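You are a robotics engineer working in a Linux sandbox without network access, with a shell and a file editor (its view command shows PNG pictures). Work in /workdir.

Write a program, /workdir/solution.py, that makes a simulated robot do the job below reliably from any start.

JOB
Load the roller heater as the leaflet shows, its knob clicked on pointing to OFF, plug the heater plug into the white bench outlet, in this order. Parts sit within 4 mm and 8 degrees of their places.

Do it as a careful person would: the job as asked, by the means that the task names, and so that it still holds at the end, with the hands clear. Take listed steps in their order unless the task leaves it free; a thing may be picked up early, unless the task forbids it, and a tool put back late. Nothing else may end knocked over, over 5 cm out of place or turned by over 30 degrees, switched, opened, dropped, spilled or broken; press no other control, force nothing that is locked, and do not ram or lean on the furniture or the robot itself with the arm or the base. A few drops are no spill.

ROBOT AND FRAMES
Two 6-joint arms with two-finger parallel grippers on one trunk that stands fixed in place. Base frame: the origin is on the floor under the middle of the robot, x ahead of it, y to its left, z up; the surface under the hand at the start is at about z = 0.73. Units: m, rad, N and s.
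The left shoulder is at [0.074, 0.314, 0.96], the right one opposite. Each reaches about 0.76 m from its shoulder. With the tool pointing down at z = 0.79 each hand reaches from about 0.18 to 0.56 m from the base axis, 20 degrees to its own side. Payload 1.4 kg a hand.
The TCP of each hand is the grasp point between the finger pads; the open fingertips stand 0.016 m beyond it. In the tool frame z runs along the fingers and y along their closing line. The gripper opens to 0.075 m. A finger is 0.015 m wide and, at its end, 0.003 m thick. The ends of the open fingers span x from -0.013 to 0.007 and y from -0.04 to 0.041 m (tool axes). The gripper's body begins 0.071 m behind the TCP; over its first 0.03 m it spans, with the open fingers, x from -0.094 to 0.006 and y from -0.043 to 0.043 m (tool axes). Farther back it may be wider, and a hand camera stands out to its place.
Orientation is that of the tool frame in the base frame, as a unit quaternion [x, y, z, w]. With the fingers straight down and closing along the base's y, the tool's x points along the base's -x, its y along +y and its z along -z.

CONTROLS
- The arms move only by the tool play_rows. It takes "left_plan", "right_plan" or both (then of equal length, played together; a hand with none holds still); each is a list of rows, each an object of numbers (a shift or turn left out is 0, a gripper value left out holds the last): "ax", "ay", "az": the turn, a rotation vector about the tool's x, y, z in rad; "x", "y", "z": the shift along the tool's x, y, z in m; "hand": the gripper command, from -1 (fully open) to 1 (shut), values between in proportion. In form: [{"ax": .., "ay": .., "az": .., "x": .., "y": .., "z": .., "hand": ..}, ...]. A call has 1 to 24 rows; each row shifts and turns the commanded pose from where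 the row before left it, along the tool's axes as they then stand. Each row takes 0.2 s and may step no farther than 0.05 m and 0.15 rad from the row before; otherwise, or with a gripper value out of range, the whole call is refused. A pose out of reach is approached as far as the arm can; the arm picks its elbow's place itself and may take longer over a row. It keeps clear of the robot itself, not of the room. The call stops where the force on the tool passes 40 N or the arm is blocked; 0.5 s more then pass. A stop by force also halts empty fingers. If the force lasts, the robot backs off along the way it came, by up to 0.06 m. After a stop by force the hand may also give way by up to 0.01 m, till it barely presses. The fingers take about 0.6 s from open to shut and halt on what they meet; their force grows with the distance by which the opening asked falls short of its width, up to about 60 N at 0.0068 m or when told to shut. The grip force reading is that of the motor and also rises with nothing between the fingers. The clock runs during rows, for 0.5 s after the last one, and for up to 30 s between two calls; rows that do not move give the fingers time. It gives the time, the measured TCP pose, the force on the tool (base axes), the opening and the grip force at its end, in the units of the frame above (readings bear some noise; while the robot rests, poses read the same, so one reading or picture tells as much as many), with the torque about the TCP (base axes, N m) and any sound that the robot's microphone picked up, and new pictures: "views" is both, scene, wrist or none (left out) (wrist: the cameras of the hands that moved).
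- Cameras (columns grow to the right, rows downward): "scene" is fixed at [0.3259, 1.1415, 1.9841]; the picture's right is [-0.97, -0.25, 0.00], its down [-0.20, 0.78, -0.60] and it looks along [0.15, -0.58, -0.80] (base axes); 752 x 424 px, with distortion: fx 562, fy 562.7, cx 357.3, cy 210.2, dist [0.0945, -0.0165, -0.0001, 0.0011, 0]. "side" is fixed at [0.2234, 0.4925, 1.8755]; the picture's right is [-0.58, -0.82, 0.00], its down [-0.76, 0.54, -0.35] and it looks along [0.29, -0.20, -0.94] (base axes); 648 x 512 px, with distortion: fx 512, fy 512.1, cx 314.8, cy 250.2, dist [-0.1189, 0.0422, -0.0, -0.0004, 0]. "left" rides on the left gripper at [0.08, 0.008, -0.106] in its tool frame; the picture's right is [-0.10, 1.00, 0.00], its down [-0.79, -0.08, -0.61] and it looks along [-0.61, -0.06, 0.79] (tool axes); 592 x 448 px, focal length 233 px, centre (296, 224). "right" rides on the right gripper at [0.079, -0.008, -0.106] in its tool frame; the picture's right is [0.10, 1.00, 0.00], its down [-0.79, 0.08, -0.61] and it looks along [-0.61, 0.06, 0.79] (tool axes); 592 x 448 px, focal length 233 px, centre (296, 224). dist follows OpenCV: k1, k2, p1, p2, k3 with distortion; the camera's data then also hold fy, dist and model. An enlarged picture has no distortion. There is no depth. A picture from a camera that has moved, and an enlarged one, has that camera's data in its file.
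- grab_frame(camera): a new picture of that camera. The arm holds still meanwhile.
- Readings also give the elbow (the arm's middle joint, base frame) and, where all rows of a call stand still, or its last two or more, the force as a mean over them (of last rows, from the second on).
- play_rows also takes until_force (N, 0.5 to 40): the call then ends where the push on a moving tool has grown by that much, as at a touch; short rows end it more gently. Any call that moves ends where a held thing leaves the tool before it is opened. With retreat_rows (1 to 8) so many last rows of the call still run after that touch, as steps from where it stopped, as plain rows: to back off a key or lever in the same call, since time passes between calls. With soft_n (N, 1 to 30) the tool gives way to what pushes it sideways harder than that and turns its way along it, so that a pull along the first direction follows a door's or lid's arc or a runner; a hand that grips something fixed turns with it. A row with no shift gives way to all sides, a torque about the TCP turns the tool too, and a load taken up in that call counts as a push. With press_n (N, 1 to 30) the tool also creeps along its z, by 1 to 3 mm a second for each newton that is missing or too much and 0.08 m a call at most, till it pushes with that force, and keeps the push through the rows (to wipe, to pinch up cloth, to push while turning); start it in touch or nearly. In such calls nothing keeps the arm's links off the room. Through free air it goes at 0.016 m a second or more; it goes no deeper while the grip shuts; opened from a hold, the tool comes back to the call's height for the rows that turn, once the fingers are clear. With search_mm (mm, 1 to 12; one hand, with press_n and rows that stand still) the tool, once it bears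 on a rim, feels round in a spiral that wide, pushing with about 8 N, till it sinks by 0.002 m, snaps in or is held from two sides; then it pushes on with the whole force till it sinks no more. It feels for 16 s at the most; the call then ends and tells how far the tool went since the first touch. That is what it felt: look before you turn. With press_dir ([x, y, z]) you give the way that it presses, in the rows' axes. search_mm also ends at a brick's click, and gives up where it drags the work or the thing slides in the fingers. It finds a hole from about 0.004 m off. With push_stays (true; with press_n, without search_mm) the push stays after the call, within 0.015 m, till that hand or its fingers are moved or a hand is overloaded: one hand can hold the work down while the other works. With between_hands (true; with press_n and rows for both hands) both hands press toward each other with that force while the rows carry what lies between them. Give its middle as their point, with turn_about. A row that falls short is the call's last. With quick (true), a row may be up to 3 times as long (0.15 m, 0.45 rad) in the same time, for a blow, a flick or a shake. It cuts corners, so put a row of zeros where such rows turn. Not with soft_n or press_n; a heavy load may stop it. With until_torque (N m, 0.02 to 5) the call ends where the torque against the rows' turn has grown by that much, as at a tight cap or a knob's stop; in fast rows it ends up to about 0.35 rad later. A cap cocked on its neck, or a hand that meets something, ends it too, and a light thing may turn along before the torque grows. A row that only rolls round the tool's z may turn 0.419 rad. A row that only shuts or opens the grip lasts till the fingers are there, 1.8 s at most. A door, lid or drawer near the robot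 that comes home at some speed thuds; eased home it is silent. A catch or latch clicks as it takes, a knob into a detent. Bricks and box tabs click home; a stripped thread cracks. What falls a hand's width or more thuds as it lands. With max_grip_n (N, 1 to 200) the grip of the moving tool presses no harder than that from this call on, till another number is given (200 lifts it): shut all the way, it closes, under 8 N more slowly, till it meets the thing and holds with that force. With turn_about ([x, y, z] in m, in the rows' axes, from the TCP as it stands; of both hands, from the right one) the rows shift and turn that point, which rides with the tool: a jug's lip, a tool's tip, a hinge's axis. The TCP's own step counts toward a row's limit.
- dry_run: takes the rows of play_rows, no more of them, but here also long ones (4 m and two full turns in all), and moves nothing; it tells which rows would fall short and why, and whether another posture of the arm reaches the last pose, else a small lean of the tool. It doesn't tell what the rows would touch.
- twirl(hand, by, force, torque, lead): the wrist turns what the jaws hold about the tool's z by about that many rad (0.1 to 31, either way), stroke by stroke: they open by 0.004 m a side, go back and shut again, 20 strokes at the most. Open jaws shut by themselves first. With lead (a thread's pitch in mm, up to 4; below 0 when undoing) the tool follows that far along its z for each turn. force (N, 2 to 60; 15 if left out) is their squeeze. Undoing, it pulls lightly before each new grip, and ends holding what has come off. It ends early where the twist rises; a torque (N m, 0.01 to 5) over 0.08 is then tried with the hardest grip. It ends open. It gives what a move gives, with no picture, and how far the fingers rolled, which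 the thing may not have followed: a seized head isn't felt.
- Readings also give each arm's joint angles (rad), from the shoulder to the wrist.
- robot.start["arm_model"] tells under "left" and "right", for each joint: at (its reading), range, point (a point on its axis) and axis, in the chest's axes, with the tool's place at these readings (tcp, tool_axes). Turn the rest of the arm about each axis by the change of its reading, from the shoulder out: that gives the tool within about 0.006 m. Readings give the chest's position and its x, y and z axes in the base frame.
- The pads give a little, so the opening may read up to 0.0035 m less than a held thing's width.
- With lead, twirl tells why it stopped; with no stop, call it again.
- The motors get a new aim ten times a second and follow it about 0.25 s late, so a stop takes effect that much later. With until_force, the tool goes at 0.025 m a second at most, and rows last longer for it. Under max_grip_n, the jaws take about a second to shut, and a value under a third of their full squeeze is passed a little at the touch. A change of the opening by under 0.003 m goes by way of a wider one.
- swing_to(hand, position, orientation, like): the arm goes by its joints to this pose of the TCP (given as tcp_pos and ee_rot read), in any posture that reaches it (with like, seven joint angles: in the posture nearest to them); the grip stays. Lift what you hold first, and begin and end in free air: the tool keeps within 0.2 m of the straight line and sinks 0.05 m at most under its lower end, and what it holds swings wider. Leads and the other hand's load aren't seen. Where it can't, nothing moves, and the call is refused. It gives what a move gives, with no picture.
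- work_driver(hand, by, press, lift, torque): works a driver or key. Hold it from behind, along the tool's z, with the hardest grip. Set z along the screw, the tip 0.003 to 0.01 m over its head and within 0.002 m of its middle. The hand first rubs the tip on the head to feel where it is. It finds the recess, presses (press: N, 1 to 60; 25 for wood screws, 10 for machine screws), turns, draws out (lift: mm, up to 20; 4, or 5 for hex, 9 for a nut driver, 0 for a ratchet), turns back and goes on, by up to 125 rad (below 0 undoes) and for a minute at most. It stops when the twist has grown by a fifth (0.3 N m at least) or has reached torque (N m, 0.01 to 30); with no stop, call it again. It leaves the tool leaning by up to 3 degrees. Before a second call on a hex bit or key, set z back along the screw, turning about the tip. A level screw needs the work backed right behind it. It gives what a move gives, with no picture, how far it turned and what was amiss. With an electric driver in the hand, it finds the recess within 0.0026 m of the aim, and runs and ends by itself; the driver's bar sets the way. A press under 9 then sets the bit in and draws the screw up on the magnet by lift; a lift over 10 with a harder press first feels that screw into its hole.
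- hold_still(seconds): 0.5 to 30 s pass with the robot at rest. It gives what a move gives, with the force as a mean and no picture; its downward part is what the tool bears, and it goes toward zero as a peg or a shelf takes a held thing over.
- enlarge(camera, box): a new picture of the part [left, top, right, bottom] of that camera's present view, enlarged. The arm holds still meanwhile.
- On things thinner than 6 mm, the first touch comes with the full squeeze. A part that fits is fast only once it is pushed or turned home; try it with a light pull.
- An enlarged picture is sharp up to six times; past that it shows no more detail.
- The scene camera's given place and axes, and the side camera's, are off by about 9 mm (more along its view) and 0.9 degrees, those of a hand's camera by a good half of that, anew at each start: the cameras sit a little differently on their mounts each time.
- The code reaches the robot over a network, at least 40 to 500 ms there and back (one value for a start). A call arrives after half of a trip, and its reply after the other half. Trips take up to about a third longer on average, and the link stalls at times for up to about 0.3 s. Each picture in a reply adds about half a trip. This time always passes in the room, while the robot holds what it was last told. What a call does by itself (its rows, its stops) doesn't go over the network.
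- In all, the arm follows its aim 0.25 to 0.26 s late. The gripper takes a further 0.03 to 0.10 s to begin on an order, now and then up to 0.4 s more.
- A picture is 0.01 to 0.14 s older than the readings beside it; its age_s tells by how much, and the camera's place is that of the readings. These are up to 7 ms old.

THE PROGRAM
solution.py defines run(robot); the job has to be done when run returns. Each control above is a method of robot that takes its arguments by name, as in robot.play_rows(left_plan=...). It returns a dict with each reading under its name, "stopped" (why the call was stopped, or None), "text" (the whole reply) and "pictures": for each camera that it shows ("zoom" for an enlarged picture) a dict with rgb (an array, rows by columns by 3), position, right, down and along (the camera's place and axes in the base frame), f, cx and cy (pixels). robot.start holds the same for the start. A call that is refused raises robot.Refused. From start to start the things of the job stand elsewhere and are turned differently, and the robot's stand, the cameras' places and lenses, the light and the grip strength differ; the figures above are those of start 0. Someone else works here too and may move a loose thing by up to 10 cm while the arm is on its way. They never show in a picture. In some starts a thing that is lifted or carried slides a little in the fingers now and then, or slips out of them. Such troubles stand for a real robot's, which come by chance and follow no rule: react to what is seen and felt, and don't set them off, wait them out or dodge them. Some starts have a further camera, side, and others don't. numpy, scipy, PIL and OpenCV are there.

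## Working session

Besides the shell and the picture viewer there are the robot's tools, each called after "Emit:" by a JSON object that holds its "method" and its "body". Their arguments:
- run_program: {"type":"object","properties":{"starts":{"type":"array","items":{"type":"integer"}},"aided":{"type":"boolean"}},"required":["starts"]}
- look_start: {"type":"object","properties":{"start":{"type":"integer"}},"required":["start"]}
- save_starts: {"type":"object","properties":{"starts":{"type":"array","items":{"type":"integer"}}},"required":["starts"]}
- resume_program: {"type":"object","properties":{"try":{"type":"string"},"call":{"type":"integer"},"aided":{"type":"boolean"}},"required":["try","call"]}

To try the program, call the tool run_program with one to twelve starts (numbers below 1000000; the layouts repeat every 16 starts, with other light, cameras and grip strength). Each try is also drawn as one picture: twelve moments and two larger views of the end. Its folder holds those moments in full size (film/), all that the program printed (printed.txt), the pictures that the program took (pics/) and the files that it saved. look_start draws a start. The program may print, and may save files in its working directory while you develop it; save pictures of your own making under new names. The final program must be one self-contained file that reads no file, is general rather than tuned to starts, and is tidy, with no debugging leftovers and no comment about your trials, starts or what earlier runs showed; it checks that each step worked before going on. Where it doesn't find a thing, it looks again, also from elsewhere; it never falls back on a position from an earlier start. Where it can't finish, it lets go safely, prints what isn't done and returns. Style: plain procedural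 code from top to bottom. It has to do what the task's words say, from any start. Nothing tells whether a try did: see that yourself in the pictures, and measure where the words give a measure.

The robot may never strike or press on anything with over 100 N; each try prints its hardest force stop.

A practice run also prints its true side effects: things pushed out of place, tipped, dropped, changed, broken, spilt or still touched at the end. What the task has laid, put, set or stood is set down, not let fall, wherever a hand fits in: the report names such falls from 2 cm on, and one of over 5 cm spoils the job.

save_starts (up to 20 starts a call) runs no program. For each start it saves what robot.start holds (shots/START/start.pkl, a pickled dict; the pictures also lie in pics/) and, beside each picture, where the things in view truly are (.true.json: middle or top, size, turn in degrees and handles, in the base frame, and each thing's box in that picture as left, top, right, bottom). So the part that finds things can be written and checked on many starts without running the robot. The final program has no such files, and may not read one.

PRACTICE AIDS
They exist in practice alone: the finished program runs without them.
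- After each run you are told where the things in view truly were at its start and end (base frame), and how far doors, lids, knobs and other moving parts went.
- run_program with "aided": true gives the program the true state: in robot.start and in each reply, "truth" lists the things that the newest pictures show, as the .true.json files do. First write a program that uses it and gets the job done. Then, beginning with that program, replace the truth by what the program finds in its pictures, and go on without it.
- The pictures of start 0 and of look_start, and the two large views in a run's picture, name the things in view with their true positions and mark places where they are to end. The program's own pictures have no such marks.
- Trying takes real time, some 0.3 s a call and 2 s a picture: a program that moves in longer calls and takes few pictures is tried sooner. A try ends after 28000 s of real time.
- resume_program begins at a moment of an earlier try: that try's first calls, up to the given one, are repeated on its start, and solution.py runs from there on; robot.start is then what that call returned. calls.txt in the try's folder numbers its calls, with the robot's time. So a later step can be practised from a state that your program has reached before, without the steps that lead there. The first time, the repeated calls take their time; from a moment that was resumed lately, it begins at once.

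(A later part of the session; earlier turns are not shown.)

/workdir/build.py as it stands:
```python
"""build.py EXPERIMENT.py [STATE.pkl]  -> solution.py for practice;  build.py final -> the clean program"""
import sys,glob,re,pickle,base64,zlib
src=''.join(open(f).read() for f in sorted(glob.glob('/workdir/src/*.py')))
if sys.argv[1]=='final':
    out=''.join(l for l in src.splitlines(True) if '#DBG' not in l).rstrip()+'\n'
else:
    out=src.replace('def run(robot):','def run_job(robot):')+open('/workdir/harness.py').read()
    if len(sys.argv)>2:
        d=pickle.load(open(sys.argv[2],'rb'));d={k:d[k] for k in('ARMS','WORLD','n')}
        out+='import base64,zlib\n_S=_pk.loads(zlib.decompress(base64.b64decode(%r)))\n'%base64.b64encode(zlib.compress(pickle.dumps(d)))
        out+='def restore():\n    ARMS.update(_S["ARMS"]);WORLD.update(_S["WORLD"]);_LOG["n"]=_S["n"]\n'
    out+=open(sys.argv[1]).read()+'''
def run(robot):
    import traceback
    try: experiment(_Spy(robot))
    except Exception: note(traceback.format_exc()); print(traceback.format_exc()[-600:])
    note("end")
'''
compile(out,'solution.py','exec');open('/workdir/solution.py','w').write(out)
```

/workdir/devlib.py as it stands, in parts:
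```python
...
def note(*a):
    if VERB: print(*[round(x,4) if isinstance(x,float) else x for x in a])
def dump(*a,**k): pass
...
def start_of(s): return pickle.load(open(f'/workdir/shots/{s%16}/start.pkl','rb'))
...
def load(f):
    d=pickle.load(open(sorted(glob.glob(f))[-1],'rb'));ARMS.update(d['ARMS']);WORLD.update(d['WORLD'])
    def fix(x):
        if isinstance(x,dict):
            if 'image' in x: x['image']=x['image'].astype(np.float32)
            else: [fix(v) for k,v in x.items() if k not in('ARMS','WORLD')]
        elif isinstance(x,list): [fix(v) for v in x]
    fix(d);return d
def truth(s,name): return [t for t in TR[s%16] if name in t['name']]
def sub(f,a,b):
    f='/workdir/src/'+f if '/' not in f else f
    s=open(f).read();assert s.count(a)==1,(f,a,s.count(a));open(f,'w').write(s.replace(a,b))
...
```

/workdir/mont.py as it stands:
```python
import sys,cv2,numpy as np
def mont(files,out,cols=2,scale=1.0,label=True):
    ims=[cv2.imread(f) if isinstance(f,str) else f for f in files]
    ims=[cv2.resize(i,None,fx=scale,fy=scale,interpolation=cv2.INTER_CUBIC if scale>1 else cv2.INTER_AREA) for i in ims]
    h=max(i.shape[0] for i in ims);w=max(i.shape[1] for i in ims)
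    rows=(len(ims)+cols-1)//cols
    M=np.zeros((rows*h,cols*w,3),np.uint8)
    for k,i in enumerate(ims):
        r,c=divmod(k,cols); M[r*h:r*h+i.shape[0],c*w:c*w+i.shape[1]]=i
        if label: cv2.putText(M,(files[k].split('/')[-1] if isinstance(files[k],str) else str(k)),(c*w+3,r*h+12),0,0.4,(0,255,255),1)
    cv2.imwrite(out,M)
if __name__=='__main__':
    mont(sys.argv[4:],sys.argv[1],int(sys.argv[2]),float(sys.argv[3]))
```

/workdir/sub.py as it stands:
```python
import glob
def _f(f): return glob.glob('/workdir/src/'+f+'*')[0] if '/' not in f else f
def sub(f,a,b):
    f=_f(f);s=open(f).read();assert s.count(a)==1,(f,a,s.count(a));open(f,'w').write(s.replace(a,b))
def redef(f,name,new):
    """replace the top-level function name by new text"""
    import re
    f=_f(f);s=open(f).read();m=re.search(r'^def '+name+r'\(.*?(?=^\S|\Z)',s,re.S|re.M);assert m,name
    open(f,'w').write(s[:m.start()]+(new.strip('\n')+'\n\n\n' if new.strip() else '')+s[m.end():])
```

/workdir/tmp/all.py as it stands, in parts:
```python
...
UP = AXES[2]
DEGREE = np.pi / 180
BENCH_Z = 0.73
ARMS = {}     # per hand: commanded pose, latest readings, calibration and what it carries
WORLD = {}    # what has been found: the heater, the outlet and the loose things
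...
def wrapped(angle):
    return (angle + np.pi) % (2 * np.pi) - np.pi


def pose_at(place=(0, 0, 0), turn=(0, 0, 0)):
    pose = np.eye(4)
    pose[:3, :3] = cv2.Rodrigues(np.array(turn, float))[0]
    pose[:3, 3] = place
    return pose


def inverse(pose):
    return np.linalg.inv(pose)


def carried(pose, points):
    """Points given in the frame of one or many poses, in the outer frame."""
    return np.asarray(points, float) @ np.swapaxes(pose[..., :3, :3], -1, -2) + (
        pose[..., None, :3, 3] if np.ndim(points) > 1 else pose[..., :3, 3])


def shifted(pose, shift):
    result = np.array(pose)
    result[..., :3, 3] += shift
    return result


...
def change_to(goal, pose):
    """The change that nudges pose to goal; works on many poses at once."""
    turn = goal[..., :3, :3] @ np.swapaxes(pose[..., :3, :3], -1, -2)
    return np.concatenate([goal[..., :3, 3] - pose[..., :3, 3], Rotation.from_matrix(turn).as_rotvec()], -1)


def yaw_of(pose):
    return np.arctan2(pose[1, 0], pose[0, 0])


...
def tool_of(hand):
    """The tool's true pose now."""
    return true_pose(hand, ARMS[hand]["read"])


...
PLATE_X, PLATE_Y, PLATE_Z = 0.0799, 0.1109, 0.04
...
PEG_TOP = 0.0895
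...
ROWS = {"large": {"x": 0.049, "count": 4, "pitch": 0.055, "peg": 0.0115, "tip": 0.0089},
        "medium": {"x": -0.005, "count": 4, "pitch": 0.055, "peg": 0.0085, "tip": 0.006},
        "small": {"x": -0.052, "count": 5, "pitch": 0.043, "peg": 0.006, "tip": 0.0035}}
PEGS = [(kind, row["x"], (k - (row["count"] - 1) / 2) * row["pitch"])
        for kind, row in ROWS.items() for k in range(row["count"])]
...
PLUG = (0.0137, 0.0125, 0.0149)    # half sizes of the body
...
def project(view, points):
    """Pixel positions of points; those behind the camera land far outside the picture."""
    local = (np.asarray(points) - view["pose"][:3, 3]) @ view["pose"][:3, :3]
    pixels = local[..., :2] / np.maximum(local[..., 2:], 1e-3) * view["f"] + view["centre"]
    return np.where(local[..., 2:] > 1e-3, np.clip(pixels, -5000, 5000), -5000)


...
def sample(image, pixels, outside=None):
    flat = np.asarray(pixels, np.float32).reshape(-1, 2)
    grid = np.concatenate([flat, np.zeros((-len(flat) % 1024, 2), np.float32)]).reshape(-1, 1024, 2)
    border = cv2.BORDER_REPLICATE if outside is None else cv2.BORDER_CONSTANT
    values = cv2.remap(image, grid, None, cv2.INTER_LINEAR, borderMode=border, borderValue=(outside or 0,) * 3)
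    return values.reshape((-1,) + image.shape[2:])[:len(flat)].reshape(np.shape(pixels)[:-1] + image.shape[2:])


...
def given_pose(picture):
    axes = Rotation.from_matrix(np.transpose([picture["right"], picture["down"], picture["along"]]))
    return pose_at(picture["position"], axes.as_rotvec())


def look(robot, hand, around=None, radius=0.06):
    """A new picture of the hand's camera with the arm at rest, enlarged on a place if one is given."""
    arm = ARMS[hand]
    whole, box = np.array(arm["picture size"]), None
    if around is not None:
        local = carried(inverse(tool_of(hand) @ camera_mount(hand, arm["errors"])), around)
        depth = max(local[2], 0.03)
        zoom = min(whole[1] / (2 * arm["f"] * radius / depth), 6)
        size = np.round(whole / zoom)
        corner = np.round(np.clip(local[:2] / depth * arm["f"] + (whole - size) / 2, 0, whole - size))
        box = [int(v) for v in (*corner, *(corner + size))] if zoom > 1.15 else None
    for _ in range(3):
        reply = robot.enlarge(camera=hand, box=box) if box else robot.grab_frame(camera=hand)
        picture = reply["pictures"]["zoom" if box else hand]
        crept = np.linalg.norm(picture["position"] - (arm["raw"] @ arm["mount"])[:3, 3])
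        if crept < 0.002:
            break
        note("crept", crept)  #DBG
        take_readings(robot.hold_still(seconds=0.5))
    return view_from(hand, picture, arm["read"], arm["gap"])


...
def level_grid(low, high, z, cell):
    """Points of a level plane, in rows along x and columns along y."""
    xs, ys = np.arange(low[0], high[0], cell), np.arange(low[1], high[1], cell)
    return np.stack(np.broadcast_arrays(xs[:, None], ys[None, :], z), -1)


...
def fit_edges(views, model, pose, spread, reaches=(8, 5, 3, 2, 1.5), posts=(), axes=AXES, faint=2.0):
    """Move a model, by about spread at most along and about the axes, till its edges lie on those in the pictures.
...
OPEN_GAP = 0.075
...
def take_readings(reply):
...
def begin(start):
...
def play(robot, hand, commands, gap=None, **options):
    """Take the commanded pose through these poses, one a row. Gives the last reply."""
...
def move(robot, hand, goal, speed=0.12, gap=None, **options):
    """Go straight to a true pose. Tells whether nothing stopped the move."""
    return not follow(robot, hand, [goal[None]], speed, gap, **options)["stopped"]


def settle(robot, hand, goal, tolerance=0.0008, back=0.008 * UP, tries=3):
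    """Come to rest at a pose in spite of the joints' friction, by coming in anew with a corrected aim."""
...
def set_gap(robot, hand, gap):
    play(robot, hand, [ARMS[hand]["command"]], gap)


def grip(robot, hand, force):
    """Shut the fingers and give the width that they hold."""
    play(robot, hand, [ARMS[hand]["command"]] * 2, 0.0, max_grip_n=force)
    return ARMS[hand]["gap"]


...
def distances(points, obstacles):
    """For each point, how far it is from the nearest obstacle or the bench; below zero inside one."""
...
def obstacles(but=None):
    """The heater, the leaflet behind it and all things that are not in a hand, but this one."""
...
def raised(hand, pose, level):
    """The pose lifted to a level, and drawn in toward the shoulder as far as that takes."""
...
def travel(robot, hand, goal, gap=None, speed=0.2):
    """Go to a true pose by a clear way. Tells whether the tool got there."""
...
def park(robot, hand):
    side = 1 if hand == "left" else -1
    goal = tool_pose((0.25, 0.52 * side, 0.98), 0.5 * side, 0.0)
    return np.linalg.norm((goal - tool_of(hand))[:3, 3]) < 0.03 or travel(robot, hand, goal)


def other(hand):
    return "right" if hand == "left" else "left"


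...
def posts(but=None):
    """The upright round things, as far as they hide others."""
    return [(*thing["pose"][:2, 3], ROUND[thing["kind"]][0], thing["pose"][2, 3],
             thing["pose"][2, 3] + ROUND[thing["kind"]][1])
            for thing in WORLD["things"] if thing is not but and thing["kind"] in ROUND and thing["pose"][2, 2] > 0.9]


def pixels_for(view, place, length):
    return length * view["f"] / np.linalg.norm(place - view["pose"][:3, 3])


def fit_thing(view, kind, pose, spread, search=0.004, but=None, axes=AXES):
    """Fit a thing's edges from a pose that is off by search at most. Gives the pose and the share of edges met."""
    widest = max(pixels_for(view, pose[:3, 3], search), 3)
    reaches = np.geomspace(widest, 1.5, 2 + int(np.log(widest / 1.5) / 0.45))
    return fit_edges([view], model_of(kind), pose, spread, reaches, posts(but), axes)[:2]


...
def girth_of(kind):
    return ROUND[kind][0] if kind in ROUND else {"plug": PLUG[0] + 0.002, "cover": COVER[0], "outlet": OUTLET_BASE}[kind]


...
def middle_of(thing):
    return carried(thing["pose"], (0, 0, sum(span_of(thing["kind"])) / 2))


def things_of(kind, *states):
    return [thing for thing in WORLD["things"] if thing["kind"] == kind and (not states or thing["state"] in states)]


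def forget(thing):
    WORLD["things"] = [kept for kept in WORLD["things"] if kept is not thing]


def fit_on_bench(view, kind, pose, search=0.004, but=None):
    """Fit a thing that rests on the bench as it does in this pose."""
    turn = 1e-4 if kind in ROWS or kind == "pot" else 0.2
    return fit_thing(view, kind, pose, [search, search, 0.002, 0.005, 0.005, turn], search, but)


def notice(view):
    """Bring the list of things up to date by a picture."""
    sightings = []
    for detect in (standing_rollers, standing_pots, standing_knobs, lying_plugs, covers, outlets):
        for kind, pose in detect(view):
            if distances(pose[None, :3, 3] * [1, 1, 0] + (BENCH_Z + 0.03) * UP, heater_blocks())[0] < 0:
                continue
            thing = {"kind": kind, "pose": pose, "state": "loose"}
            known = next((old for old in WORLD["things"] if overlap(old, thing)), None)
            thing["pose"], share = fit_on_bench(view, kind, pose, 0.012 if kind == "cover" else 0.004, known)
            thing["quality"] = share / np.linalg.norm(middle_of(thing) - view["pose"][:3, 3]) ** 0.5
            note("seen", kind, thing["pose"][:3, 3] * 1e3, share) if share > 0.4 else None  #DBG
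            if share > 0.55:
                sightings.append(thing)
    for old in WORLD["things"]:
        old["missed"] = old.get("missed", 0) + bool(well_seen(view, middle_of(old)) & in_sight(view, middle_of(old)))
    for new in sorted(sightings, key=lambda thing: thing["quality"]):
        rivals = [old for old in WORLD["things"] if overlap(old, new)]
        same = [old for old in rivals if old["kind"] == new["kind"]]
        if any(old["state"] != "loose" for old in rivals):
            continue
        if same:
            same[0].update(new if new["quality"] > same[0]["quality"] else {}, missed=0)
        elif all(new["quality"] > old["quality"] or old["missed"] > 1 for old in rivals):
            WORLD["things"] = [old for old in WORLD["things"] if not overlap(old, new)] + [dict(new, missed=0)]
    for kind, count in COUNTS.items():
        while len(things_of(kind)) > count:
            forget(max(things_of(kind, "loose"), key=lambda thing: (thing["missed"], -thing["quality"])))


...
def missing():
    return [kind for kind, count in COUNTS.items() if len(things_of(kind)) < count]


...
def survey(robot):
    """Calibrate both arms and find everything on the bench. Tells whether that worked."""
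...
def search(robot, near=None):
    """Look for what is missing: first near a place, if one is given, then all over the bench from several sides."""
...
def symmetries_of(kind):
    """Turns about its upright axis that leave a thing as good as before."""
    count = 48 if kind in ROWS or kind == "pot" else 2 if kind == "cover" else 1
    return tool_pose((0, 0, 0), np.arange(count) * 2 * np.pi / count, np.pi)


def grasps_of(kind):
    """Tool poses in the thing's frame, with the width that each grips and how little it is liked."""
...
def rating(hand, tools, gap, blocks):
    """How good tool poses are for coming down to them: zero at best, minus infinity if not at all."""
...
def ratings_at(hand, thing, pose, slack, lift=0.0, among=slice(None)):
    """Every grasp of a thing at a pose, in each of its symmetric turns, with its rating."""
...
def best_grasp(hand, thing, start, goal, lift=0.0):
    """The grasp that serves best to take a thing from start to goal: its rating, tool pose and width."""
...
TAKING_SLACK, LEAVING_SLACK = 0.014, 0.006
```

View /workdir/tmp/a.png

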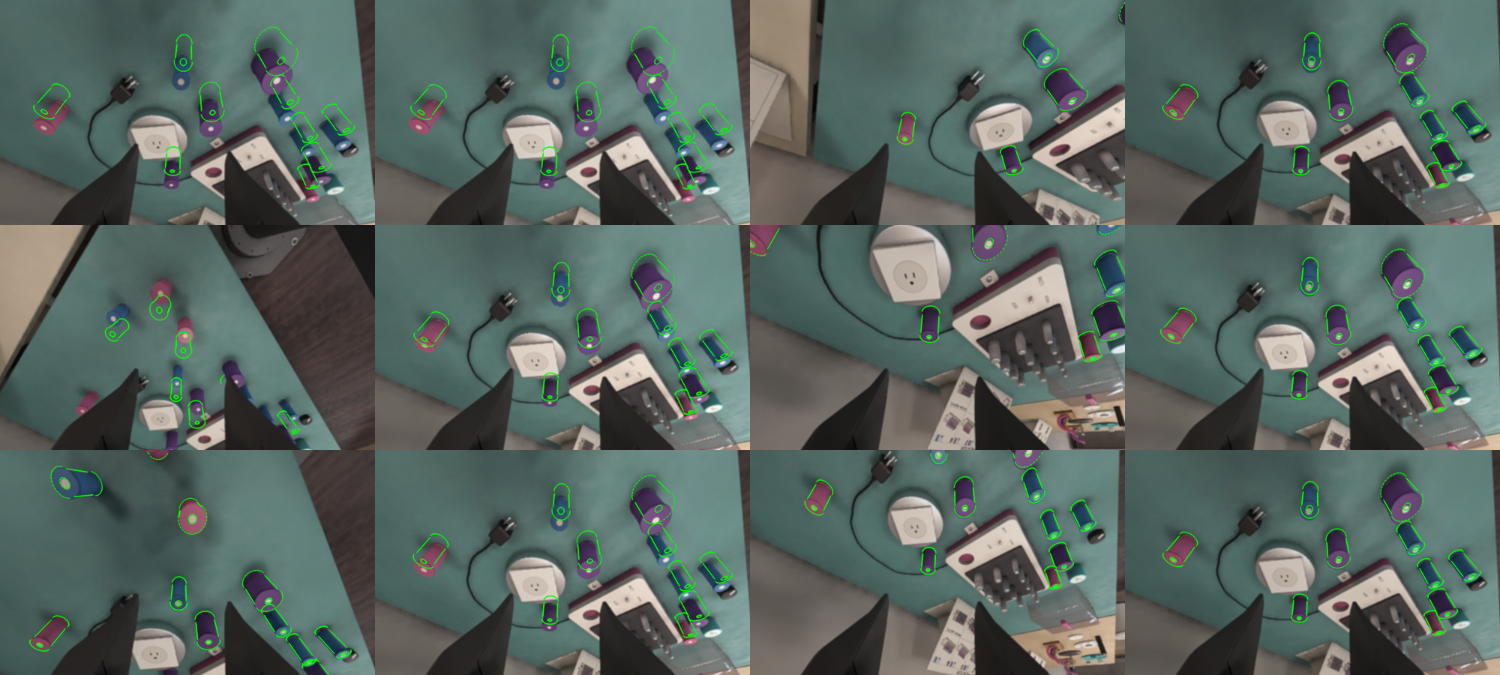

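```bash
cd /workdir; grep -A14 "def experiment" runs/011_start8/solution.py | cut -c1-250; ls runs/011_start8/pics | head -30; cat > t9c.py <<'EOF'
from devlib import *
W=pickle.load(open(glob.glob('runs/011_start8/d*.pkl')[0],'rb'))['V']
for w in W: print({k:(v if k!='rgb' else v.shape) for k,v in w.items()})
cv2.imwrite('tmp/a.png',np.hstack([w['rgb'][:300,150:450,::-1] for w in W]))
EOF
python t9c.py | cut -c1-420
```

```text
def experiment(robot):
    restore();V=[]
    for k in range(4):
        r=robot.grab_frame(camera="right");V.append(r["pictures"]["right"]);note(r["pictures"]["right"]["position"], r.keys())
        r=robot.hold_still(seconds=0.5);note(r["right_joint angles"])
    dump("x",V=V)

def run(robot):
    import traceback
    try: experiment(_Spy(robot))
    except Exception: note(traceback.format_exc()); print(traceback.format_exc()[-600:])
    note("end")
070_right.json
070_right.png
072_right.json
072_right.png
074_right.json
074_right.png
077_right.json
077_right.png
{'position': array([ 0.393, -0.079,  1.032]), 'right': array([-0.58 ,  0.814, -0.033]), 'down': array([0.404, 0.323, 0.856]), 'along': array([ 0.708,  0.483, -0.516]), 'f': 233.1, 'cx': 296.0, 'cy': 224.0, 'age_s': 0.041, 'rgb': (448, 592, 3)}
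{'position': array([ 0.394, -0.078,  1.033]), 'right': array([-0.579,  0.814, -0.033]), 'down': array([0.397, 0.318, 0.861]), 'along': array([ 0.712,  0.486, -0.508]), 'f': 233.1, 'cx': 296.0, 'cy': 224.0, 'age_s': 0.042, 'rgb': (448, 592, 3)}
{'position': array([ 0.394, -0.078,  1.034]), 'right': array([-0.579,  0.814, -0.033]), 'down': array([0.397, 0.318, 0.861]), 'along': array([ 0.712,  0.486, -0.507]), 'f': 233.1, 'cx': 296.0, 'cy': 224.0, 'age_s': 0.024, 'rgb': (448, 592, 3)}
{'position': array([ 0.394, -0.078,  1.034]), 'right': array([-0.579,  0.814, -0.033]), 'down': array([0.397, 0.318, 0.861]), 'along': array([ 0.712,  0.486, -0.507]), 'f': 233.1, 'cx': 296.0, 'cy': 224.0, 'age_s': 0.039, 'rgb': (448, 592, 3)}
```

View /workdir/tmp/a.png

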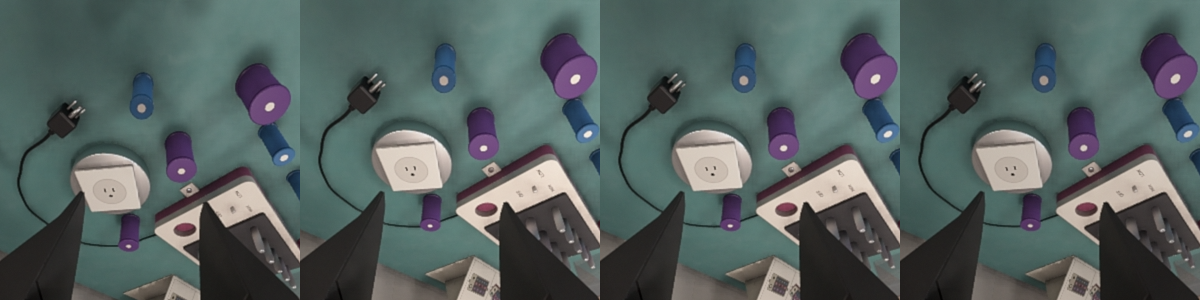

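```bash
cd /workdir; cat > tmp/ed.py <<'EOF'
import sys; sys.path.insert(0,'/workdir')
from sub import *
sub('30','''    arm = ARMS[hand]
    whole, box''','''    arm = ARMS[hand]
    take_readings(robot.hold_still(seconds=0.6))
    whole, box''')
EOF
python tmp/ed.py
cat > mklay.py <<'EOF'
# worlds in the truth frame for offline planning
from devlib import *
from scipy.optimize import least_squares
KIND={'large':'large','medium':'medium','small':'small','pot':'pot','knob':'knob','cover':'cover'}
L={}
for s in range(16):
    fs=sorted(glob.glob(f'runs/0*_start{s}/d*world.pkl'))
    if not fs: print(s,'none');continue
    d=pickle.load(open(fs[-1],'rb'));W=d['WORLD']
    th=W['things']
    T={k:np.array([t['centre'][:2] for t in truth(s,k)]) for k in KIND}
    def res(p):
        X=pose_at((p[0],p[1],0),(0,0,p[2]));o=[]
        for t in th:
            if t['kind'] in ROWS:
                e=carried(X,t['pose'][:3,3])[:2]-T[t['kind']];o.append(e[np.linalg.norm(e,axis=1).argmin()])
        return np.ravel(o)
    p=least_squares(res,np.zeros(3),loss='cauchy',f_scale=.005).x;X=pose_at((p[0],p[1],0),(0,0,p[2]))
    things=[{'kind':k,'pose':pose_at((*t['centre'][:2],.73),(0,0,t['yaw']*DEGREE)),'state':'loose','quality':1,'missed':0} for k in KIND for t in truth(s,k)]
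    ex={t['kind']:X@t['pose'] for t in th if t['kind'] in('outlet','plug','cover','knob')}
    ex.update({k:X@v for k,v in W.get('fixtures',{}).items() if isinstance(v,np.ndarray)})
    H=X@W['heater']
    print(s,H[:2,3],round(yaw_of(H)/DEGREE,1),{k:(np.round((inverse(H)@v)[:2,3],3).tolist(),round(yaw_of(inverse(H)@v)/DEGREE) if k!='plug' else round(np.arctan2(*(inverse(H)@v)[1::-1,2])/DEGREE)) for k,v in ex.items() if k in('outlet','plug')},[(k,round(wrapped(yaw_of(ex[k])-truth(s,k)[0]['yaw']*DEGREE)/DEGREE)) for k in('cover','knob') if k in ex])
    L[s]=dict(heater=H,things=things,ex=ex,mount={h:d['ARMS'][h]['mount'] for h in d['ARMS']})
pickle.dump(L,open('tmp/lay0.pkl','wb'))
EOF
python mklay.py; python -c "
from devlib import *
m=start_of(0)['arm_model']['left'];print([j['range'] for j in m['joints']] if 'joints' in m else m.keys())"
```

```text
0 [0.595 0.318] -10.2 {'outlet': ([0.078, -0.302], 57), 'plug': ([0.049, -0.425], -3)} [('knob', 91)]
1 [0.595 0.39 ] -10.4 {'outlet': ([0.079, -0.3], 53), 'plug': ([0.104, -0.406], -3)} [('cover', 90), ('knob', 89)]
2 none
3 [0.56  0.355] -10.4 {'outlet': ([0.082, -0.301], 53), 'plug': ([0.063, -0.427], -14)} [('cover', -93), ('knob', 90)]
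4 [0.596 0.319] -10.4 {'outlet': ([0.076, -0.304], 57), 'plug': ([0.108, -0.419], -5)} [('cover', 90), ('knob', 89)]
5 [0.559 0.285] -9.6 {'outlet': ([0.073, -0.312], 55), 'plug': ([0.092, -0.427], 1)} [('cover', -89), ('knob', 90)]
6 [0.595 0.249] -10.1 {'outlet': ([0.079, -0.3], 56), 'plug': ([0.059, -0.432], 5)} [('cover', 91), ('knob', 88)]
7 [0.596 0.246] -10.6 {'outlet': ([0.081, -0.303], 58), 'plug': ([0.096, -0.429], 2)} [('cover', 89), ('knob', 94)]
8 [0.594 0.319] -9.9 {'outlet': ([0.078, -0.307], 55), 'plug': ([0.064, -0.387], -5)} [('cover', 90), ('knob', 91)]
9 none
10 [0.595 0.39 ] -9.9 {'outlet': ([0.079, -0.302], 54), 'plug': ([0.037, -0.422], -2)} [('knob', 92)]
11 none
12 none
13 none
14 [0.595 0.249] -10.0 {'outlet': ([0.078, -0.302], 56), 'plug': ([0.064, -0.426], 14)} [('cover', 91), ('knob', 91)]
15 none
dict_keys(['at', 'range', 'point', 'axis', 'slides', 'tcp', 'tool_axes'])
```

```bash
cd /workdir; python - <<'EOF'
from devlib import *
print(start_of(0)['arm_model']['left']['range'])
L=pickle.load(open('tmp/lay0.pkl','rb'))
out={}
for s in range(16):
    if s in L: H=L[s]['heater'][:2,3]
    else:
        fs=glob.glob(f'runs/009_start{s}/d*close.pkl')
        H=pickle.load(open(fs[0],'rb'))['WORLD']['heater'][:2,3] if fs else None
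        if H is None:
            p=start_of(s)['pictures']['scene'];v={'pose':given_pose(p),'f':p['f'],'centre':np.array([p['cx'],p['cy']])}
            C=[(x,y) for x in(.56,.595) for y in (.249,.285,.319,.355,.39)]
            g=np.array([(a,b,.04) for a in np.linspace(-.09,.09,19) for b in np.linspace(-.18,.12,31)]);w=np.where((abs(g[:,0])<.08)&(abs(g[:,1])<.11),-1,1)
            sc=[(sample(p['rgb'].astype(np.float32).mean(2),project(v,carried(pose_at((*c,.73),(0,0,-.18)),g)))*(w-w.mean())).mean() for c in C];H=C[np.argmax(sc)]
        print(s,H)
    H=pose_at((*H,.73),(0,0,-10.2*DEGREE))
    things=[{'kind':k,'pose':pose_at((*t['centre'][:2],.73),(0,0,(t['yaw']+90)*DEGREE)),'state':'loose','quality':1,'missed':0} for k in ('large','medium','small','pot','knob','cover') for t in truth(s,k)]
    things.append({'kind':'outlet','pose':H@pose_at((.078,-.302,.036),(0,0,55*DEGREE)),'state':'loose','quality':1,'missed':0})
    pl=L[s]['ex']['plug'] if s in L else H@pose_at((.08,-.425,PLUG[0]))@pose_at(turn=(0,np.pi/2,0))@pose_at(turn=(0,0,np.pi))
    things.append({'kind':'plug','pose':pl,'state':'loose','quality':1,'missed':0})
    out[s]=dict(heater=H,things=things,unexplored=[])
print(out[0]['things'][-1]['pose'],out[2]['things'][-1]['pose'])
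pickle.dump(out,open('tmp/lay.pkl','wb'))
EOF
cat >> devlib.py <<'EOF'
def layout(s):
    begin(start_of(s));WORLD.update(pickle.load(open('/workdir/tmp/lay.pkl','rb'))[s])
EOF
cat > t10.py <<'EOF'
from devlib import *
t0=time.time()
def pitch(T): return round(np.arccos(-T[2,2])/DEGREE)
for s in range(16):
    layout(s);o=[]
    for t in WORLD['things']:
        if t['kind'] not in ROWS and t['kind']!='pot': continue
        r=[]
        for h in ARMS:
            tools,rt=ratings_at(h,t,t['pose'],TAKING_SLACK);tot=rt.max(1)-grasps_of(t['kind'])[2];k=tot.argmax();r.append((tot[k],pitch(tools[k,0])))
        if max(r)[0]<-2.5: o.append('%s(%.2f,%.2f) L%.1f@%d R%.1f@%d'%(t['kind'],*t['pose'][:2,3],*r[0],*r[1]))
    print(s,o)
print(time.time()-t0)
EOF
python t10.py
```

```text
[[-2.58309, 3.01942], [-1.53589, 2.05949], [0.0, 0.0], [0.03491, 3.05433], [-1.53589, 1.53589], [0.03491, 3.10669], [-2.05949, 2.05949]]
2 [0.595 0.247]
9 [0.558 0.284]
11 (0.56, 0.249)
12 [0.59  0.322]
13 (0.56, 0.285)
15 [0.602 0.319]
[[ 0.    -0.226  0.974  0.568]
 [-0.    -0.974 -0.226 -0.109]
 [ 1.     0.    -0.     0.743]
 [ 0.     0.     0.     1.   ]] [[-0.    -0.177  0.984  0.599]
 [ 0.    -0.984 -0.177 -0.185]
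 [ 1.     0.     0.     0.744]
 [ 0.     0.     0.     1.   ]]
0 []
1 []
2 []
3 []
4 ['medium(0.76,0.18) L-inf@18 R-inf@18']
5 []
6 []
7 []
8 []
9 []
10 []
11 []
12 []
13 []
14 ['medium(0.78,0.14) L-inf@18 R-inf@18']
15 []
177.50785088539124
```

```bash
cd /workdir; cat > src/60_handle.py <<'EOF'
# ---------------------------------------------------------------- taking and putting

GRIP_FORCE = 35
HOVER_Z = BENCH_Z + 0.1


def aligned(kind, pose, like):
    """Of a thing's symmetric poses, the one nearest to another."""
    poses = pose @ symmetries_of(kind)
    return poses[np.linalg.norm(change_to(poses, like), axis=1).argmin()]


def hover_over(hand, tool, rise=0.045):
    return raised(hand, tool, max(tool[2, 3] + rise, HOVER_Z))


def approach(robot, hand, thing, goal):
    """Hover over a thing and see where exactly it is. Gives the grasp that serves for its goal and its width."""
    kind = thing["kind"]
    for _ in range(3):
        planned = thing["pose"]
        score, grasp, width = best_grasp(hand, thing, planned, goal)
        gap = min(width + TAKING_SLACK, OPEN_GAP)
        note("approach", hand, kind, planned[:3, 3] * 1e3, score, np.arccos(-grasp[2, 2]) / DEGREE)  #DBG
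        if np.isinf(score) or not park(robot, other(hand)) or not travel(robot, hand, hover_over(hand, grasp), gap):
            break
        view = look(robot, hand)
        thing["quality"] = 0.0
        notice(view)
        pose, share = fit_on_bench(view, kind, thing["pose"], but=thing)
        dump("hover", view=view, pose=pose, kind=kind)  #DBG
        note("hover", share, (pose - planned)[:3, 3] * 1e3)  #DBG
        if share < 0.5 or not any(thing is known for known in WORLD["things"]):
            forget(thing)
            break
        thing["pose"] = aligned(kind, pose, planned)
        grasp = thing["pose"] @ inverse(planned) @ grasp
        if (np.linalg.norm((pose - planned)[:3, 3]) < 0.012
                and np.isfinite(rating(hand, grasp[None], gap, obstacles(but=thing))[0])):
            return grasp, width
    return None, None


def take(robot, hand, thing, goal):
    """Pick a thing up so that it can be put at its goal. Tells whether the hand holds it."""
    grasp, width = approach(robot, hand, thing, goal)
    if grasp is None:
        return False
    if move(robot, hand, hover_over(hand, grasp, 0.03)) and settle(robot, hand, grasp, 0.002):
        held = grip(robot, hand, GRIP_FORCE)
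        note("grip", held * 1e3, width * 1e3, change_to(tool_of(hand), grasp) * 1e3)  #DBG
        if abs(held - width + 0.001) < 0.004:
            offset = inverse(tool_of(hand)) @ thing["pose"]
            thing.update(state="held", offset=shifted(offset, (0, -carried(offset, (0, 0, 0.03))[1], 0)))
            ARMS[hand]["load"] = thing
            return True
        set_gap(robot, hand, min(width + TAKING_SLACK, OPEN_GAP))
    move(robot, hand, hover_over(hand, grasp))
    return False


def look_at_load(robot, hand, around, radius):
    """See how the held thing sits in the fingers. Gives the picture, or None if the thing isn't there."""
    thing = ARMS[hand]["load"]
    view = look(robot, hand, around, radius)
    pose, share = fit_thing(view, thing["kind"], view["tool"] @ thing["offset"],
                            [0.004, 0.002, 0.004, 0.03, 0.08, 0.03], 0.005, thing, view["tool"][:3, :3])
    dump("load", view=view, pose=pose, kind=thing["kind"])  #DBG
    note("load", share, change_to(inverse(view["tool"]) @ pose, thing["offset"]) * 1e3, ARMS[hand]["gap"] * 1e3)  #DBG
    if share < 0.5:
        return None
    thing.update(pose=pose, offset=inverse(view["tool"]) @ pose)
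    return view


def heater_in(view):
    """The heater's pose as this picture shows it, in which the arm's errors of the moment cancel."""
    pose, share, _ = fit_edges([view], heater_edges, WORLD["heater"], [0.002] * 3 + [0.005] * 3,
                               np.geomspace(max(pixels_for(view, WORLD["heater"][:3, 3], 0.004), 3), 1.5, 4), posts())
    note("heater", share, change_to(pose, WORLD["heater"]) * 1e3)  #DBG
    return pose if share > 0.4 else WORLD["heater"]


def tool_for(hand, goal):
    """The best tool pose that has the held thing at a goal, or None."""
    thing = ARMS[hand]["load"]
    tools = goal @ symmetries_of(thing["kind"]) @ inverse(thing["offset"])
    rated = rating(hand, tools, ARMS[hand]["gap"] + LEAVING_SLACK, obstacles())
    note("tool_for", rated.max())  #DBG
    return tools[rated.argmax()] if np.isfinite(rated.max()) else None


def let_go(robot, hand, pose):
    """Open the fingers on the held thing, which then rests at this pose, and lift the hand off it."""
    arm = ARMS[hand]
    arm["load"].update(pose=pose, state="loose", quality=0.0, missed=0)
    arm["load"] = None
    play(robot, hand, [arm["command"]] * 2, arm["gap"] + LEAVING_SLACK + 0.002)
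    move(robot, hand, hover_over(hand, tool_of(hand)))


def set_down(robot, hand, spot):
    """Stand the held thing on a free spot of the bench. Tells whether it is there."""
    thing = ARMS[hand]["load"]
    tool = tool_for(hand, spot)
    if tool is None or not travel(robot, hand, hover_over(hand, tool, 0.07)):
        return False
    spot = aligned(thing["kind"], spot, tool @ thing["offset"])
    if look_at_load(robot, hand, None, None) is None:
        return False
    tool = spot @ inverse(thing["offset"])
    settle(robot, hand, shifted(tool, 0.01 * UP), 0.004)
    move(robot, hand, shifted(tool, -0.003 * UP), 0.04)
    note("set down", change_to(tool_of(hand), tool) * 1e3, ARMS[hand]["force"])  #DBG
    let_go(robot, hand, spot)
    return True


def put_on_heater(robot, hand, seat, entry):
    """Lower the held thing onto its seat on the heater, which it meets from entry above. Tells whether it sits."""
    thing = ARMS[hand]["load"]
    kind, goal = thing["kind"], WORLD["heater"] @ seat
    tool = tool_for(hand, goal)
    above = (max(entry, 0.012) + 0.01) * UP
    if tool is None or not travel(robot, hand, shifted(tool, above + 0.006 * UP)):
        return False
    seat = inverse(WORLD["heater"]) @ aligned(kind, goal, tool @ thing["offset"])
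    view = look_at_load(robot, hand, goal[:3, 3] + above, 0.08)
    if view is None:
        return False
    goal = heater_in(view) @ seat
    tool = goal @ inverse(thing["offset"])
    if not settle(robot, hand, shifted(tool, (entry + 0.005) * UP)):
        return False
    view = look_at_load(robot, hand, goal[:3, 3] + above, 0.08)  #DBG
    note("check", (inverse(heater_in(view) @ seat) @ thing["pose"])[:3, 3] * 1e3)  #DBG
    for height in (max(entry - 0.012, 0), -0.002):
        move(robot, hand, shifted(tool, height * UP), 0.05)
        note("lower", height, change_to(tool_of(hand), tool) * 1e3, ARMS[hand]["force"])  #DBG
        if (tool_of(hand) - tool)[2, 3] > max(height, 0) + 0.006:
            move(robot, hand, shifted(tool, above))
            return False
    let_go(robot, hand, WORLD["heater"] @ seat)
    return sits(robot, hand, thing, seat)


def sits(robot, hand, thing, seat):
    """Look whether a thing sits on its seat, and if so mark it as placed."""
    view = look(robot, hand, middle_of(thing), 0.09)
    goal = heater_in(view) @ seat
    pose, share = fit_thing(view, thing["kind"], goal, [0.002, 0.002, 0.004, 0.02, 0.02, 0.1], 0.004, thing)
    dump("sits", view=view, pose=pose, kind=thing["kind"])  #DBG
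    note("sits", share, change_to(pose, goal) * 1e3)  #DBG
    if share > 0.5 and np.linalg.norm((pose - goal)[:3, 3]) < 0.003:
        thing["state"] = "placed"
    return thing["state"] == "placed"


EOF
cat > src/70_jobs.py <<'EOF'
# ---------------------------------------------------------------- loading the heater

RELAY_COST = 1.5


def free_spots(thing, near):
    """Poses on the bench with room round them for this thing, those nearest to a place first."""
    grid = level_grid((0.33, -0.1), (0.52, 0.6), BENCH_Z + 0.005, 0.015).reshape(-1, 3)
    wider = [(*found[:5], found[5] + 0.03, 1.0) for found in obstacles(but=thing)]
    room = distances(grid + 0.1 * UP, wider) + 0.03 - girth_of(thing["kind"])
    order = np.argsort(np.linalg.norm(grid[:, :2] - near, axis=1) - 8 * room)
    spots = []
    for k in order[room[order] > 0.02]:
        if all(np.linalg.norm(grid[k, :2] - spot[:2, 3]) > 0.04 for spot in spots):
            spots.append(pose_at((*grid[k, :2], BENCH_Z)))
    return spots[:6]


def best_relay(thing, goal):
    """The rating, hand and spot for moving a thing to where the left hand can take it on to its goal."""
    best = (-np.inf, None, None)
    for hand in ARMS:
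        if np.isinf(ratings_at(hand, thing, thing["pose"], TAKING_SLACK)[1].max()):
            continue
        for spot in free_spots(thing, (0.42, 0.05 if hand == "right" else 0.3)):
            score = best_grasp(hand, thing, thing["pose"], spot)[0]
            if score > best[0]:
                best = max(best, (min(score, best_grasp("left", thing, spot, goal)[0]), hand, spot),
                           key=lambda option: option[0])
            if best[0] > -1.5:
                return best
    return best


def relay(robot, thing, hand, spot):
    return take(robot, hand, thing, spot) and set_down(robot, hand, spot)


def load_part(robot, kind, seat, entry):
    """Bring a thing of this kind to its seat on the heater. Tells whether that worked."""
    goal = WORLD["heater"] @ seat
    for _ in range(5):
        if not things_of(kind, "loose") and not search(robot):
            return False
        loose = sorted(things_of(kind, "loose"), key=lambda thing: np.linalg.norm(middle_of(thing)[:2] - (0.4, 0.3)))
        score, thing = -np.inf, loose[0]
        for candidate in loose:
            score, thing = max((score, thing), (best_grasp("left", candidate, candidate["pose"], goal)[0], candidate),
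                               key=lambda option: option[0])
            if score > -2:
                break
        note("load_part", kind, score)  #DBG
        if score < -2.5:
            better, hand, spot = best_relay(thing, goal)
            note("relay", better, hand)  #DBG
            if better - RELAY_COST > score:
                relay(robot, thing, hand, spot)
                continue
        if take(robot, "left", thing, goal) and put_on_heater(robot, "left", seat, entry):
            return True
        if ARMS["left"]["load"] is not None:
            return False
    return False


def load_rollers(robot):
    for kind, x, y in PEGS:
        if not load_part(robot, kind, pose_at((x, y, PLATE_Z)), PEG_TOP - PLATE_Z):
            return False
        dump("state")  #DBG
    return True


EOF
cat > tmp/ed.py <<'EOF'
import sys; sys.path.insert(0,'/workdir')
from sub import *
sub('44','''            same[0].update(new if new["quality"] > same[0]["quality"] else {}, missed=0)''','''            moved = np.linalg.norm(middle_of(new) - middle_of(same[0])) > 0.01
            same[0].update(new if moved or new["quality"] > same[0]["quality"] else {}, missed=0)''')
sub('44','''            note("seen", kind, thing["pose"][:3, 3] * 1e3, share) if share > 0.4 else None  #DBG
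''','')
sub('35','''def grip(robot, hand, force):''','''def grip(robot, hand, force):''')
EOF
python tmp/ed.py; cat > ex/e4.py <<'EOF'
def experiment(robot):
    begin(robot.start)
    note("survey", survey(robot), missing())
    dump("world")
    for kind, x, y in PEGS[:5]:
        ok=load_part(robot, kind, pose_at((x, y, PLATE_Z)), PEG_TOP - PLATE_Z)
        dump("state")
        if not ok: break
EOF
python build.py ex/e4.py
```

```text
(no output)
```

Emit:
{"method": "run_program", "body": {"starts": [0,11,13]}}

```text
start 0: the program ran to its end; ended at 268 s after 122 calls; force stops 0; side effects: hr large is still touched; picture: runs/013_start0/film.png
truly, at the start (base frame, m): large heated roller middle [0.477, 0.337, 0.761], turned -142.0 degrees; large heated roller middle [0.433, 0.075, 0.761], turned -24.0 degrees; large heated roller middle [0.508, 0.097, 0.761], turned -69.0 degrees; large heated roller middle [0.436, -0.225, 0.761], turned 172.0 degrees; medium heated roller middle [0.479, -0.094, 0.761], turned 158.0 degrees; medium heated roller middle [0.441, 0.292, 0.761], turned 103.0 degrees; medium heated roller middle [0.376, 0.279, 0.761], turned 64.0 degrees; medium heated roller middle [0.454, 0.406, 0.761], turned -67.0 degrees; small heated roller middle [0.417, 0.215, 0.761], turned -25.0 degrees; small heated roller middle [0.397, -0.074, 0.761], turned -104.0 degrees; small heated roller middle [0.34, 0.004, 0.761], turned -75.0 degrees; small heated roller middle [0.335, -0.125, 0.761], turned 124.0 degrees; small heated roller middle [0.365, 0.099, 0.761], turned 174.0 degrees; roller pin pot middle [0.486, 0.692, 0.752], turned 125.0 degrees; clear roller cover middle [0.648, 0.608, 0.779], turned -100.0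 degrees; heat knob middle [0.381, 0.443, 0.739], turned 22.0 degrees
truly, at the end (base frame, m): large heated roller middle [0.629, 0.228, 0.803], turned -152.0 degrees; large heated roller middle [0.639, 0.282, 0.85], turned -17.0 degrees; large heated roller middle [0.465, 0.032, 0.761], turned -68.0 degrees; large heated roller middle [0.436, -0.225, 0.761], turned 172.0 degrees; medium heated roller middle [0.479, -0.094, 0.761], turned 158.0 degrees; medium heated roller middle [0.441, 0.292, 0.761], turned 103.0 degrees; medium heated roller middle [0.376, 0.279, 0.761], turned 64.0 degrees; medium heated roller middle [0.454, 0.406, 0.761], turned -67.0 degrees; small heated roller middle [0.417, 0.215, 0.761], turned -25.0 degrees; small heated roller middle [0.397, -0.074, 0.761], turned -104.0 degrees; small heated roller middle [0.34, 0.004, 0.761], turned -75.0 degrees; small heated roller middle [0.335, -0.125, 0.761], turned 124.0 degrees; small heated roller middle [0.365, 0.099, 0.761], turned 174.0 degrees; roller pin pot middle [0.486, 0.692, 0.752], turned 125.0 degrees; clear roller cover middle [0.648, 0.608, 0.779], turned -100.0 degrees; heat knob middle [0.381, 0.443, 0.739], turned 22.0 degrees

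start 11: the program ran to its end; ended at 419 s after 204 calls; force stops 0; side effects: none; picture: runs/013_start11/film.png
truly, at the start (base frame, m): large heated roller middle [0.585, -0.285, 0.761], turned 70.0 degrees; large heated roller middle [0.501, -0.248, 0.761], turned -162.0 degrees; large heated roller middle [0.455, -0.016, 0.761], turned 27.0 degrees; large heated roller middle [0.395, -0.05, 0.761], turned 134.0 degrees; medium heated roller middle [0.403, 0.028, 0.761], turned -86.0 degrees; medium heated roller middle [0.534, 0.002, 0.761], turned 134.0 degrees; medium heated roller middle [0.445, -0.097, 0.761], turned 117.0 degrees; medium heated roller middle [0.479, 0.349, 0.761], turned -47.0 degrees; small heated roller middle [0.405, 0.318, 0.761], turned 3.0 degrees; small heated roller middle [0.427, 0.12, 0.761], turned -100.0 degrees; small heated roller middle [0.36, 0.107, 0.761], turned 112.0 degrees; small heated roller middle [0.337, -0.078, 0.761], turned -58.0 degrees; small heated roller middle [0.377, -0.169, 0.761], turned 17.0 degrees; roller pin pot middle [0.424, 0.47, 0.752], turned 93.0 degrees; clear roller cover middle [0.625, 0.566, 0.779], turned -131.0 degrees; heat knob middle [0.394, 0.193, 0.739], turned -31.0 degrees
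truly, at the end (base frame, m): large heated roller middle [0.659, 0.32, 0.803], turned 134.0 degrees; large heated roller middle [0.649, 0.265, 0.803], turned -135.0 degrees; large heated roller middle [0.629, 0.157, 0.803], turned 68.0 degrees; large heated roller middle [0.639, 0.211, 0.803], turned 174.0 degrees; medium heated roller middle [0.403, 0.028, 0.761], turned -86.0 degrees; medium heated roller middle [0.534, 0.002, 0.761], turned 134.0 degrees; medium heated roller middle [0.445, -0.097, 0.761], turned 117.0 degrees; medium heated roller middle [0.575, 0.167, 0.803], turned -73.0 degrees; small heated roller middle [0.405, 0.318, 0.761], turned 3.0 degrees; small heated roller middle [0.427, 0.12, 0.761], turned -100.0 degrees; small heated roller middle [0.36, 0.107, 0.761], turned 112.0 degrees; small heated roller middle [0.337, -0.078, 0.761], turned -58.0 degrees; small heated roller middle [0.377, -0.169, 0.761], turned 17.0 degrees; roller pin pot middle [0.424, 0.47, 0.752], turned 93.0 degrees; clear roller cover middle [0.625, 0.566, 0.779], turned -131.0 degrees; heat knob middle [0.394, 0.193, 0.739], turned -31.0 degrees

start 13: the program ran to its end; ended at 435 s after 211 calls; force stops 0; side effects: none; picture: runs/013_start13/film.png
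truly, at the start (base frame, m): large heated roller middle [0.398, -0.228, 0.761], turned 25.0 degrees; large heated roller middle [0.277, 0.124, 0.761], turned 84.0 degrees; large heated roller middle [0.368, 0.398, 0.761], turned 83.0 degrees; large heated roller middle [0.324, -0.054, 0.761], turned 33.0 degrees; medium heated roller middle [0.346, 0.102, 0.761], turned 68.0 degrees; medium heated roller middle [0.351, 0.01, 0.761], turned -66.0 degrees; medium heated roller middle [0.254, -0.023, 0.761], turned 68.0 degrees; medium heated roller middle [0.318, 0.328, 0.761], turned 161.0 degrees; small heated roller middle [0.44, 0.042, 0.761], turned 75.0 degrees; small heated roller middle [0.397, -0.06, 0.761], turned 16.0 degrees; small heated roller middle [0.318, -0.168, 0.761], turned -160.0 degrees; small heated roller middle [0.295, 0.051, 0.761], turned -148.0 degrees; small heated roller middle [0.523, -0.19, 0.761], turned -30.0 degrees; roller pin pot middle [0.391, 0.48, 0.752], turned -175.0 degrees; clear roller cover middle [0.577, 0.608, 0.779], turned -100.0 degrees; heat knob middle [0.407, 0.743, 0.739], turned -56.0 degrees
truly, at the end (base frame, m): large heated roller middle [0.587, 0.39, 0.803], turned 142.0 degrees; large heated roller middle [0.568, 0.282, 0.803], turned 142.0 degrees; large heated roller middle [0.558, 0.228, 0.803], turned 29.0 degrees; large heated roller middle [0.578, 0.336, 0.803], turned 153.0 degrees; medium heated roller middle [0.505, 0.237, 0.803], turned 97.0 degrees; medium heated roller middle [0.351, 0.01, 0.761], turned -66.0 degrees; medium heated roller middle [0.254, -0.023, 0.761], turned 68.0 degrees; medium heated roller middle [0.318, 0.328, 0.761], turned 161.0 degrees; small heated roller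 middle [0.44, 0.042, 0.761], turned 75.0 degrees; small heated roller middle [0.397, -0.06, 0.761], turned 16.0 degrees; small heated roller middle [0.318, -0.168, 0.761], turned -160.0 degrees; small heated roller middle [0.295, 0.051, 0.761], turned -148.0 degrees; small heated roller middle [0.523, -0.19, 0.761], turned -30.0 degrees; roller pin pot middle [0.391, 0.48, 0.752], turned -175.0 degrees; clear roller cover middle [0.577, 0.608, 0.779], turned -100.0 degrees; heat knob middle [0.407, 0.743, 0.739], turned -56.0 degrees
```

```bash
cd /workdir; sed -n '/survey/,$p' runs/013_start0/log.txt | grep -v "text:" | cut -c1-150; grep -h "text:" runs/013_start0/log.txt | cut -c20-140 | sed 's/[0-9.]\+/N/g' | sort | uniq -c | sort -rn | head
```

```text
 169.4 #82 c28 survey True []
 169.4 #82 c29 load_part large -1.912
 169.4 #82 c30 approach left large [502.33 313.34 731.31] -1.912 33.9809
 195.1 #86 c31 hover 0.9355 [ 0.35  0.87 -1.35]
 200.2 #88 c31 settle left 0 [-1.74 -1.03 -3.84  3.15  0.83  5.76]
 202.0 #89 c31 settle left 1 [ 0.45 -0.13  0.22 -2.12  5.16 -2.56]
 203.9 #90 c31 grip 36.4 37.4 [-0.8  -0.27 -1.35 -0.31 -5.27  2.52]
 203.9 #90 c31 tool_for -1.4497
 210.0 #93 c31 load 0.913 [  0.46  -0.12   1.81   3.76 -12.71  -2.45] 36.2
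 210.0 #93 c31 heater 0.8051 [-0.23 -0.09 -0.68  4.38  0.69 -2.24]
 212.3 #94 c31 settle left 0 [ 1.41 -2.07 -0.66  2.7  -4.61 -0.49]
 214.3 #95 c31 settle left 1 [-0.07 -0.03 -1.79  2.56 -0.77  1.35]
 215.9 #97 c31 load 0.8696 [-0.04 -0.    0.05  1.71 -7.61 -1.09] 36.2
 215.9 #97 c32 heater 0.7928 [-0.    0.16 -0.78  3.8   1.62 -0.72]
 215.9 #97 c32 check [-0.34 -0.3  56.45]
 218.5 #98 c32 lower 0.0375 [-0.33 -0.36 40.7  -2.33 -3.62 -3.21] [-1.1  0.   0.5]
 220.8 #99 c32 lower -0.002 [-0.61 -0.34  1.65  3.82  4.12 -1.41] [-0.1  0.1  3.3]
 225.6 #103 c32 heater 0.8559 [ 0.02  0.04 -0.83  5.25  1.76 -0.39]
 225.6 #103 c32 sits 0.8226 [-0.12 -0.09  1.93 -2.91  2.99  0.49]
 225.6 #103 c34 load_part large -2.0416
 225.6 #103 c35 approach left large [445.78  53.28 730.3 ] -2.0416 33.9937
 234.7 #106 c35 hover 0.9831 [-1.12 -0.48 -1.68]
 239.7 #108 c35 settle left 0 [-1.06 -0.85 -5.3   5.41  4.11 -0.97]
 241.4 #109 c35 settle left 1 [-0.52  0.39  1.02  3.25  4.72  0.27]
 243.4 #110 c35 grip 35.6 37.4 [ 0.24 -0.43 -2.86  3.83 -0.24  1.53]
 243.4 #110 c35 tool_for -2.2544
 250.0 #113 c36 load 0.5909 [ 0.12  0.03  2.38 -3.06 -2.66  2.07] 35.7
 250.0 #113 c36 heater 0.1743 [-0.08  0.03  0.07 -0.24 -0.2   0.43]
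 252.3 #114 c36 settle left 0 [-1.24  1.16 -9.78 -4.95 23.97 -0.64]
 254.8 #115 c36 settle left 1 [-1.78  0.8   1.39  1.27 -2.59  2.15]
 256.8 #116 c36 settle left 2 [  2.65  -0.02   1.74   2.17 -15.52   3.46]
 258.8 #117 c36 settle left 3 [ 0.51 -0.29  2.88  1.8  -2.66  0.27]
 260.4 #119 c36 load 0.9348 [  1.03   0.05   2.23  -3.95 -39.81   2.41] 35.7
 260.4 #119 c36 heater 0.6792 [ 3.07 -0.07  0.05  1.99 -0.99 -1.22]
 260.4 #119 c36 check [-2.41  1.1  47.93]
 263.0 #120 c36 lower 0.0375 [ 0.8   0.4  33.34 -4.93  5.82 -0.43] [-1.1 -0.4 -1.1]
 265.4 #121 c36 lower -0.002 [-0.06  0.65  6.19 -3.78 -0.86 -1.71] [ 4.5 -0.2  2.4]
 267.4 #122 c36 end
```

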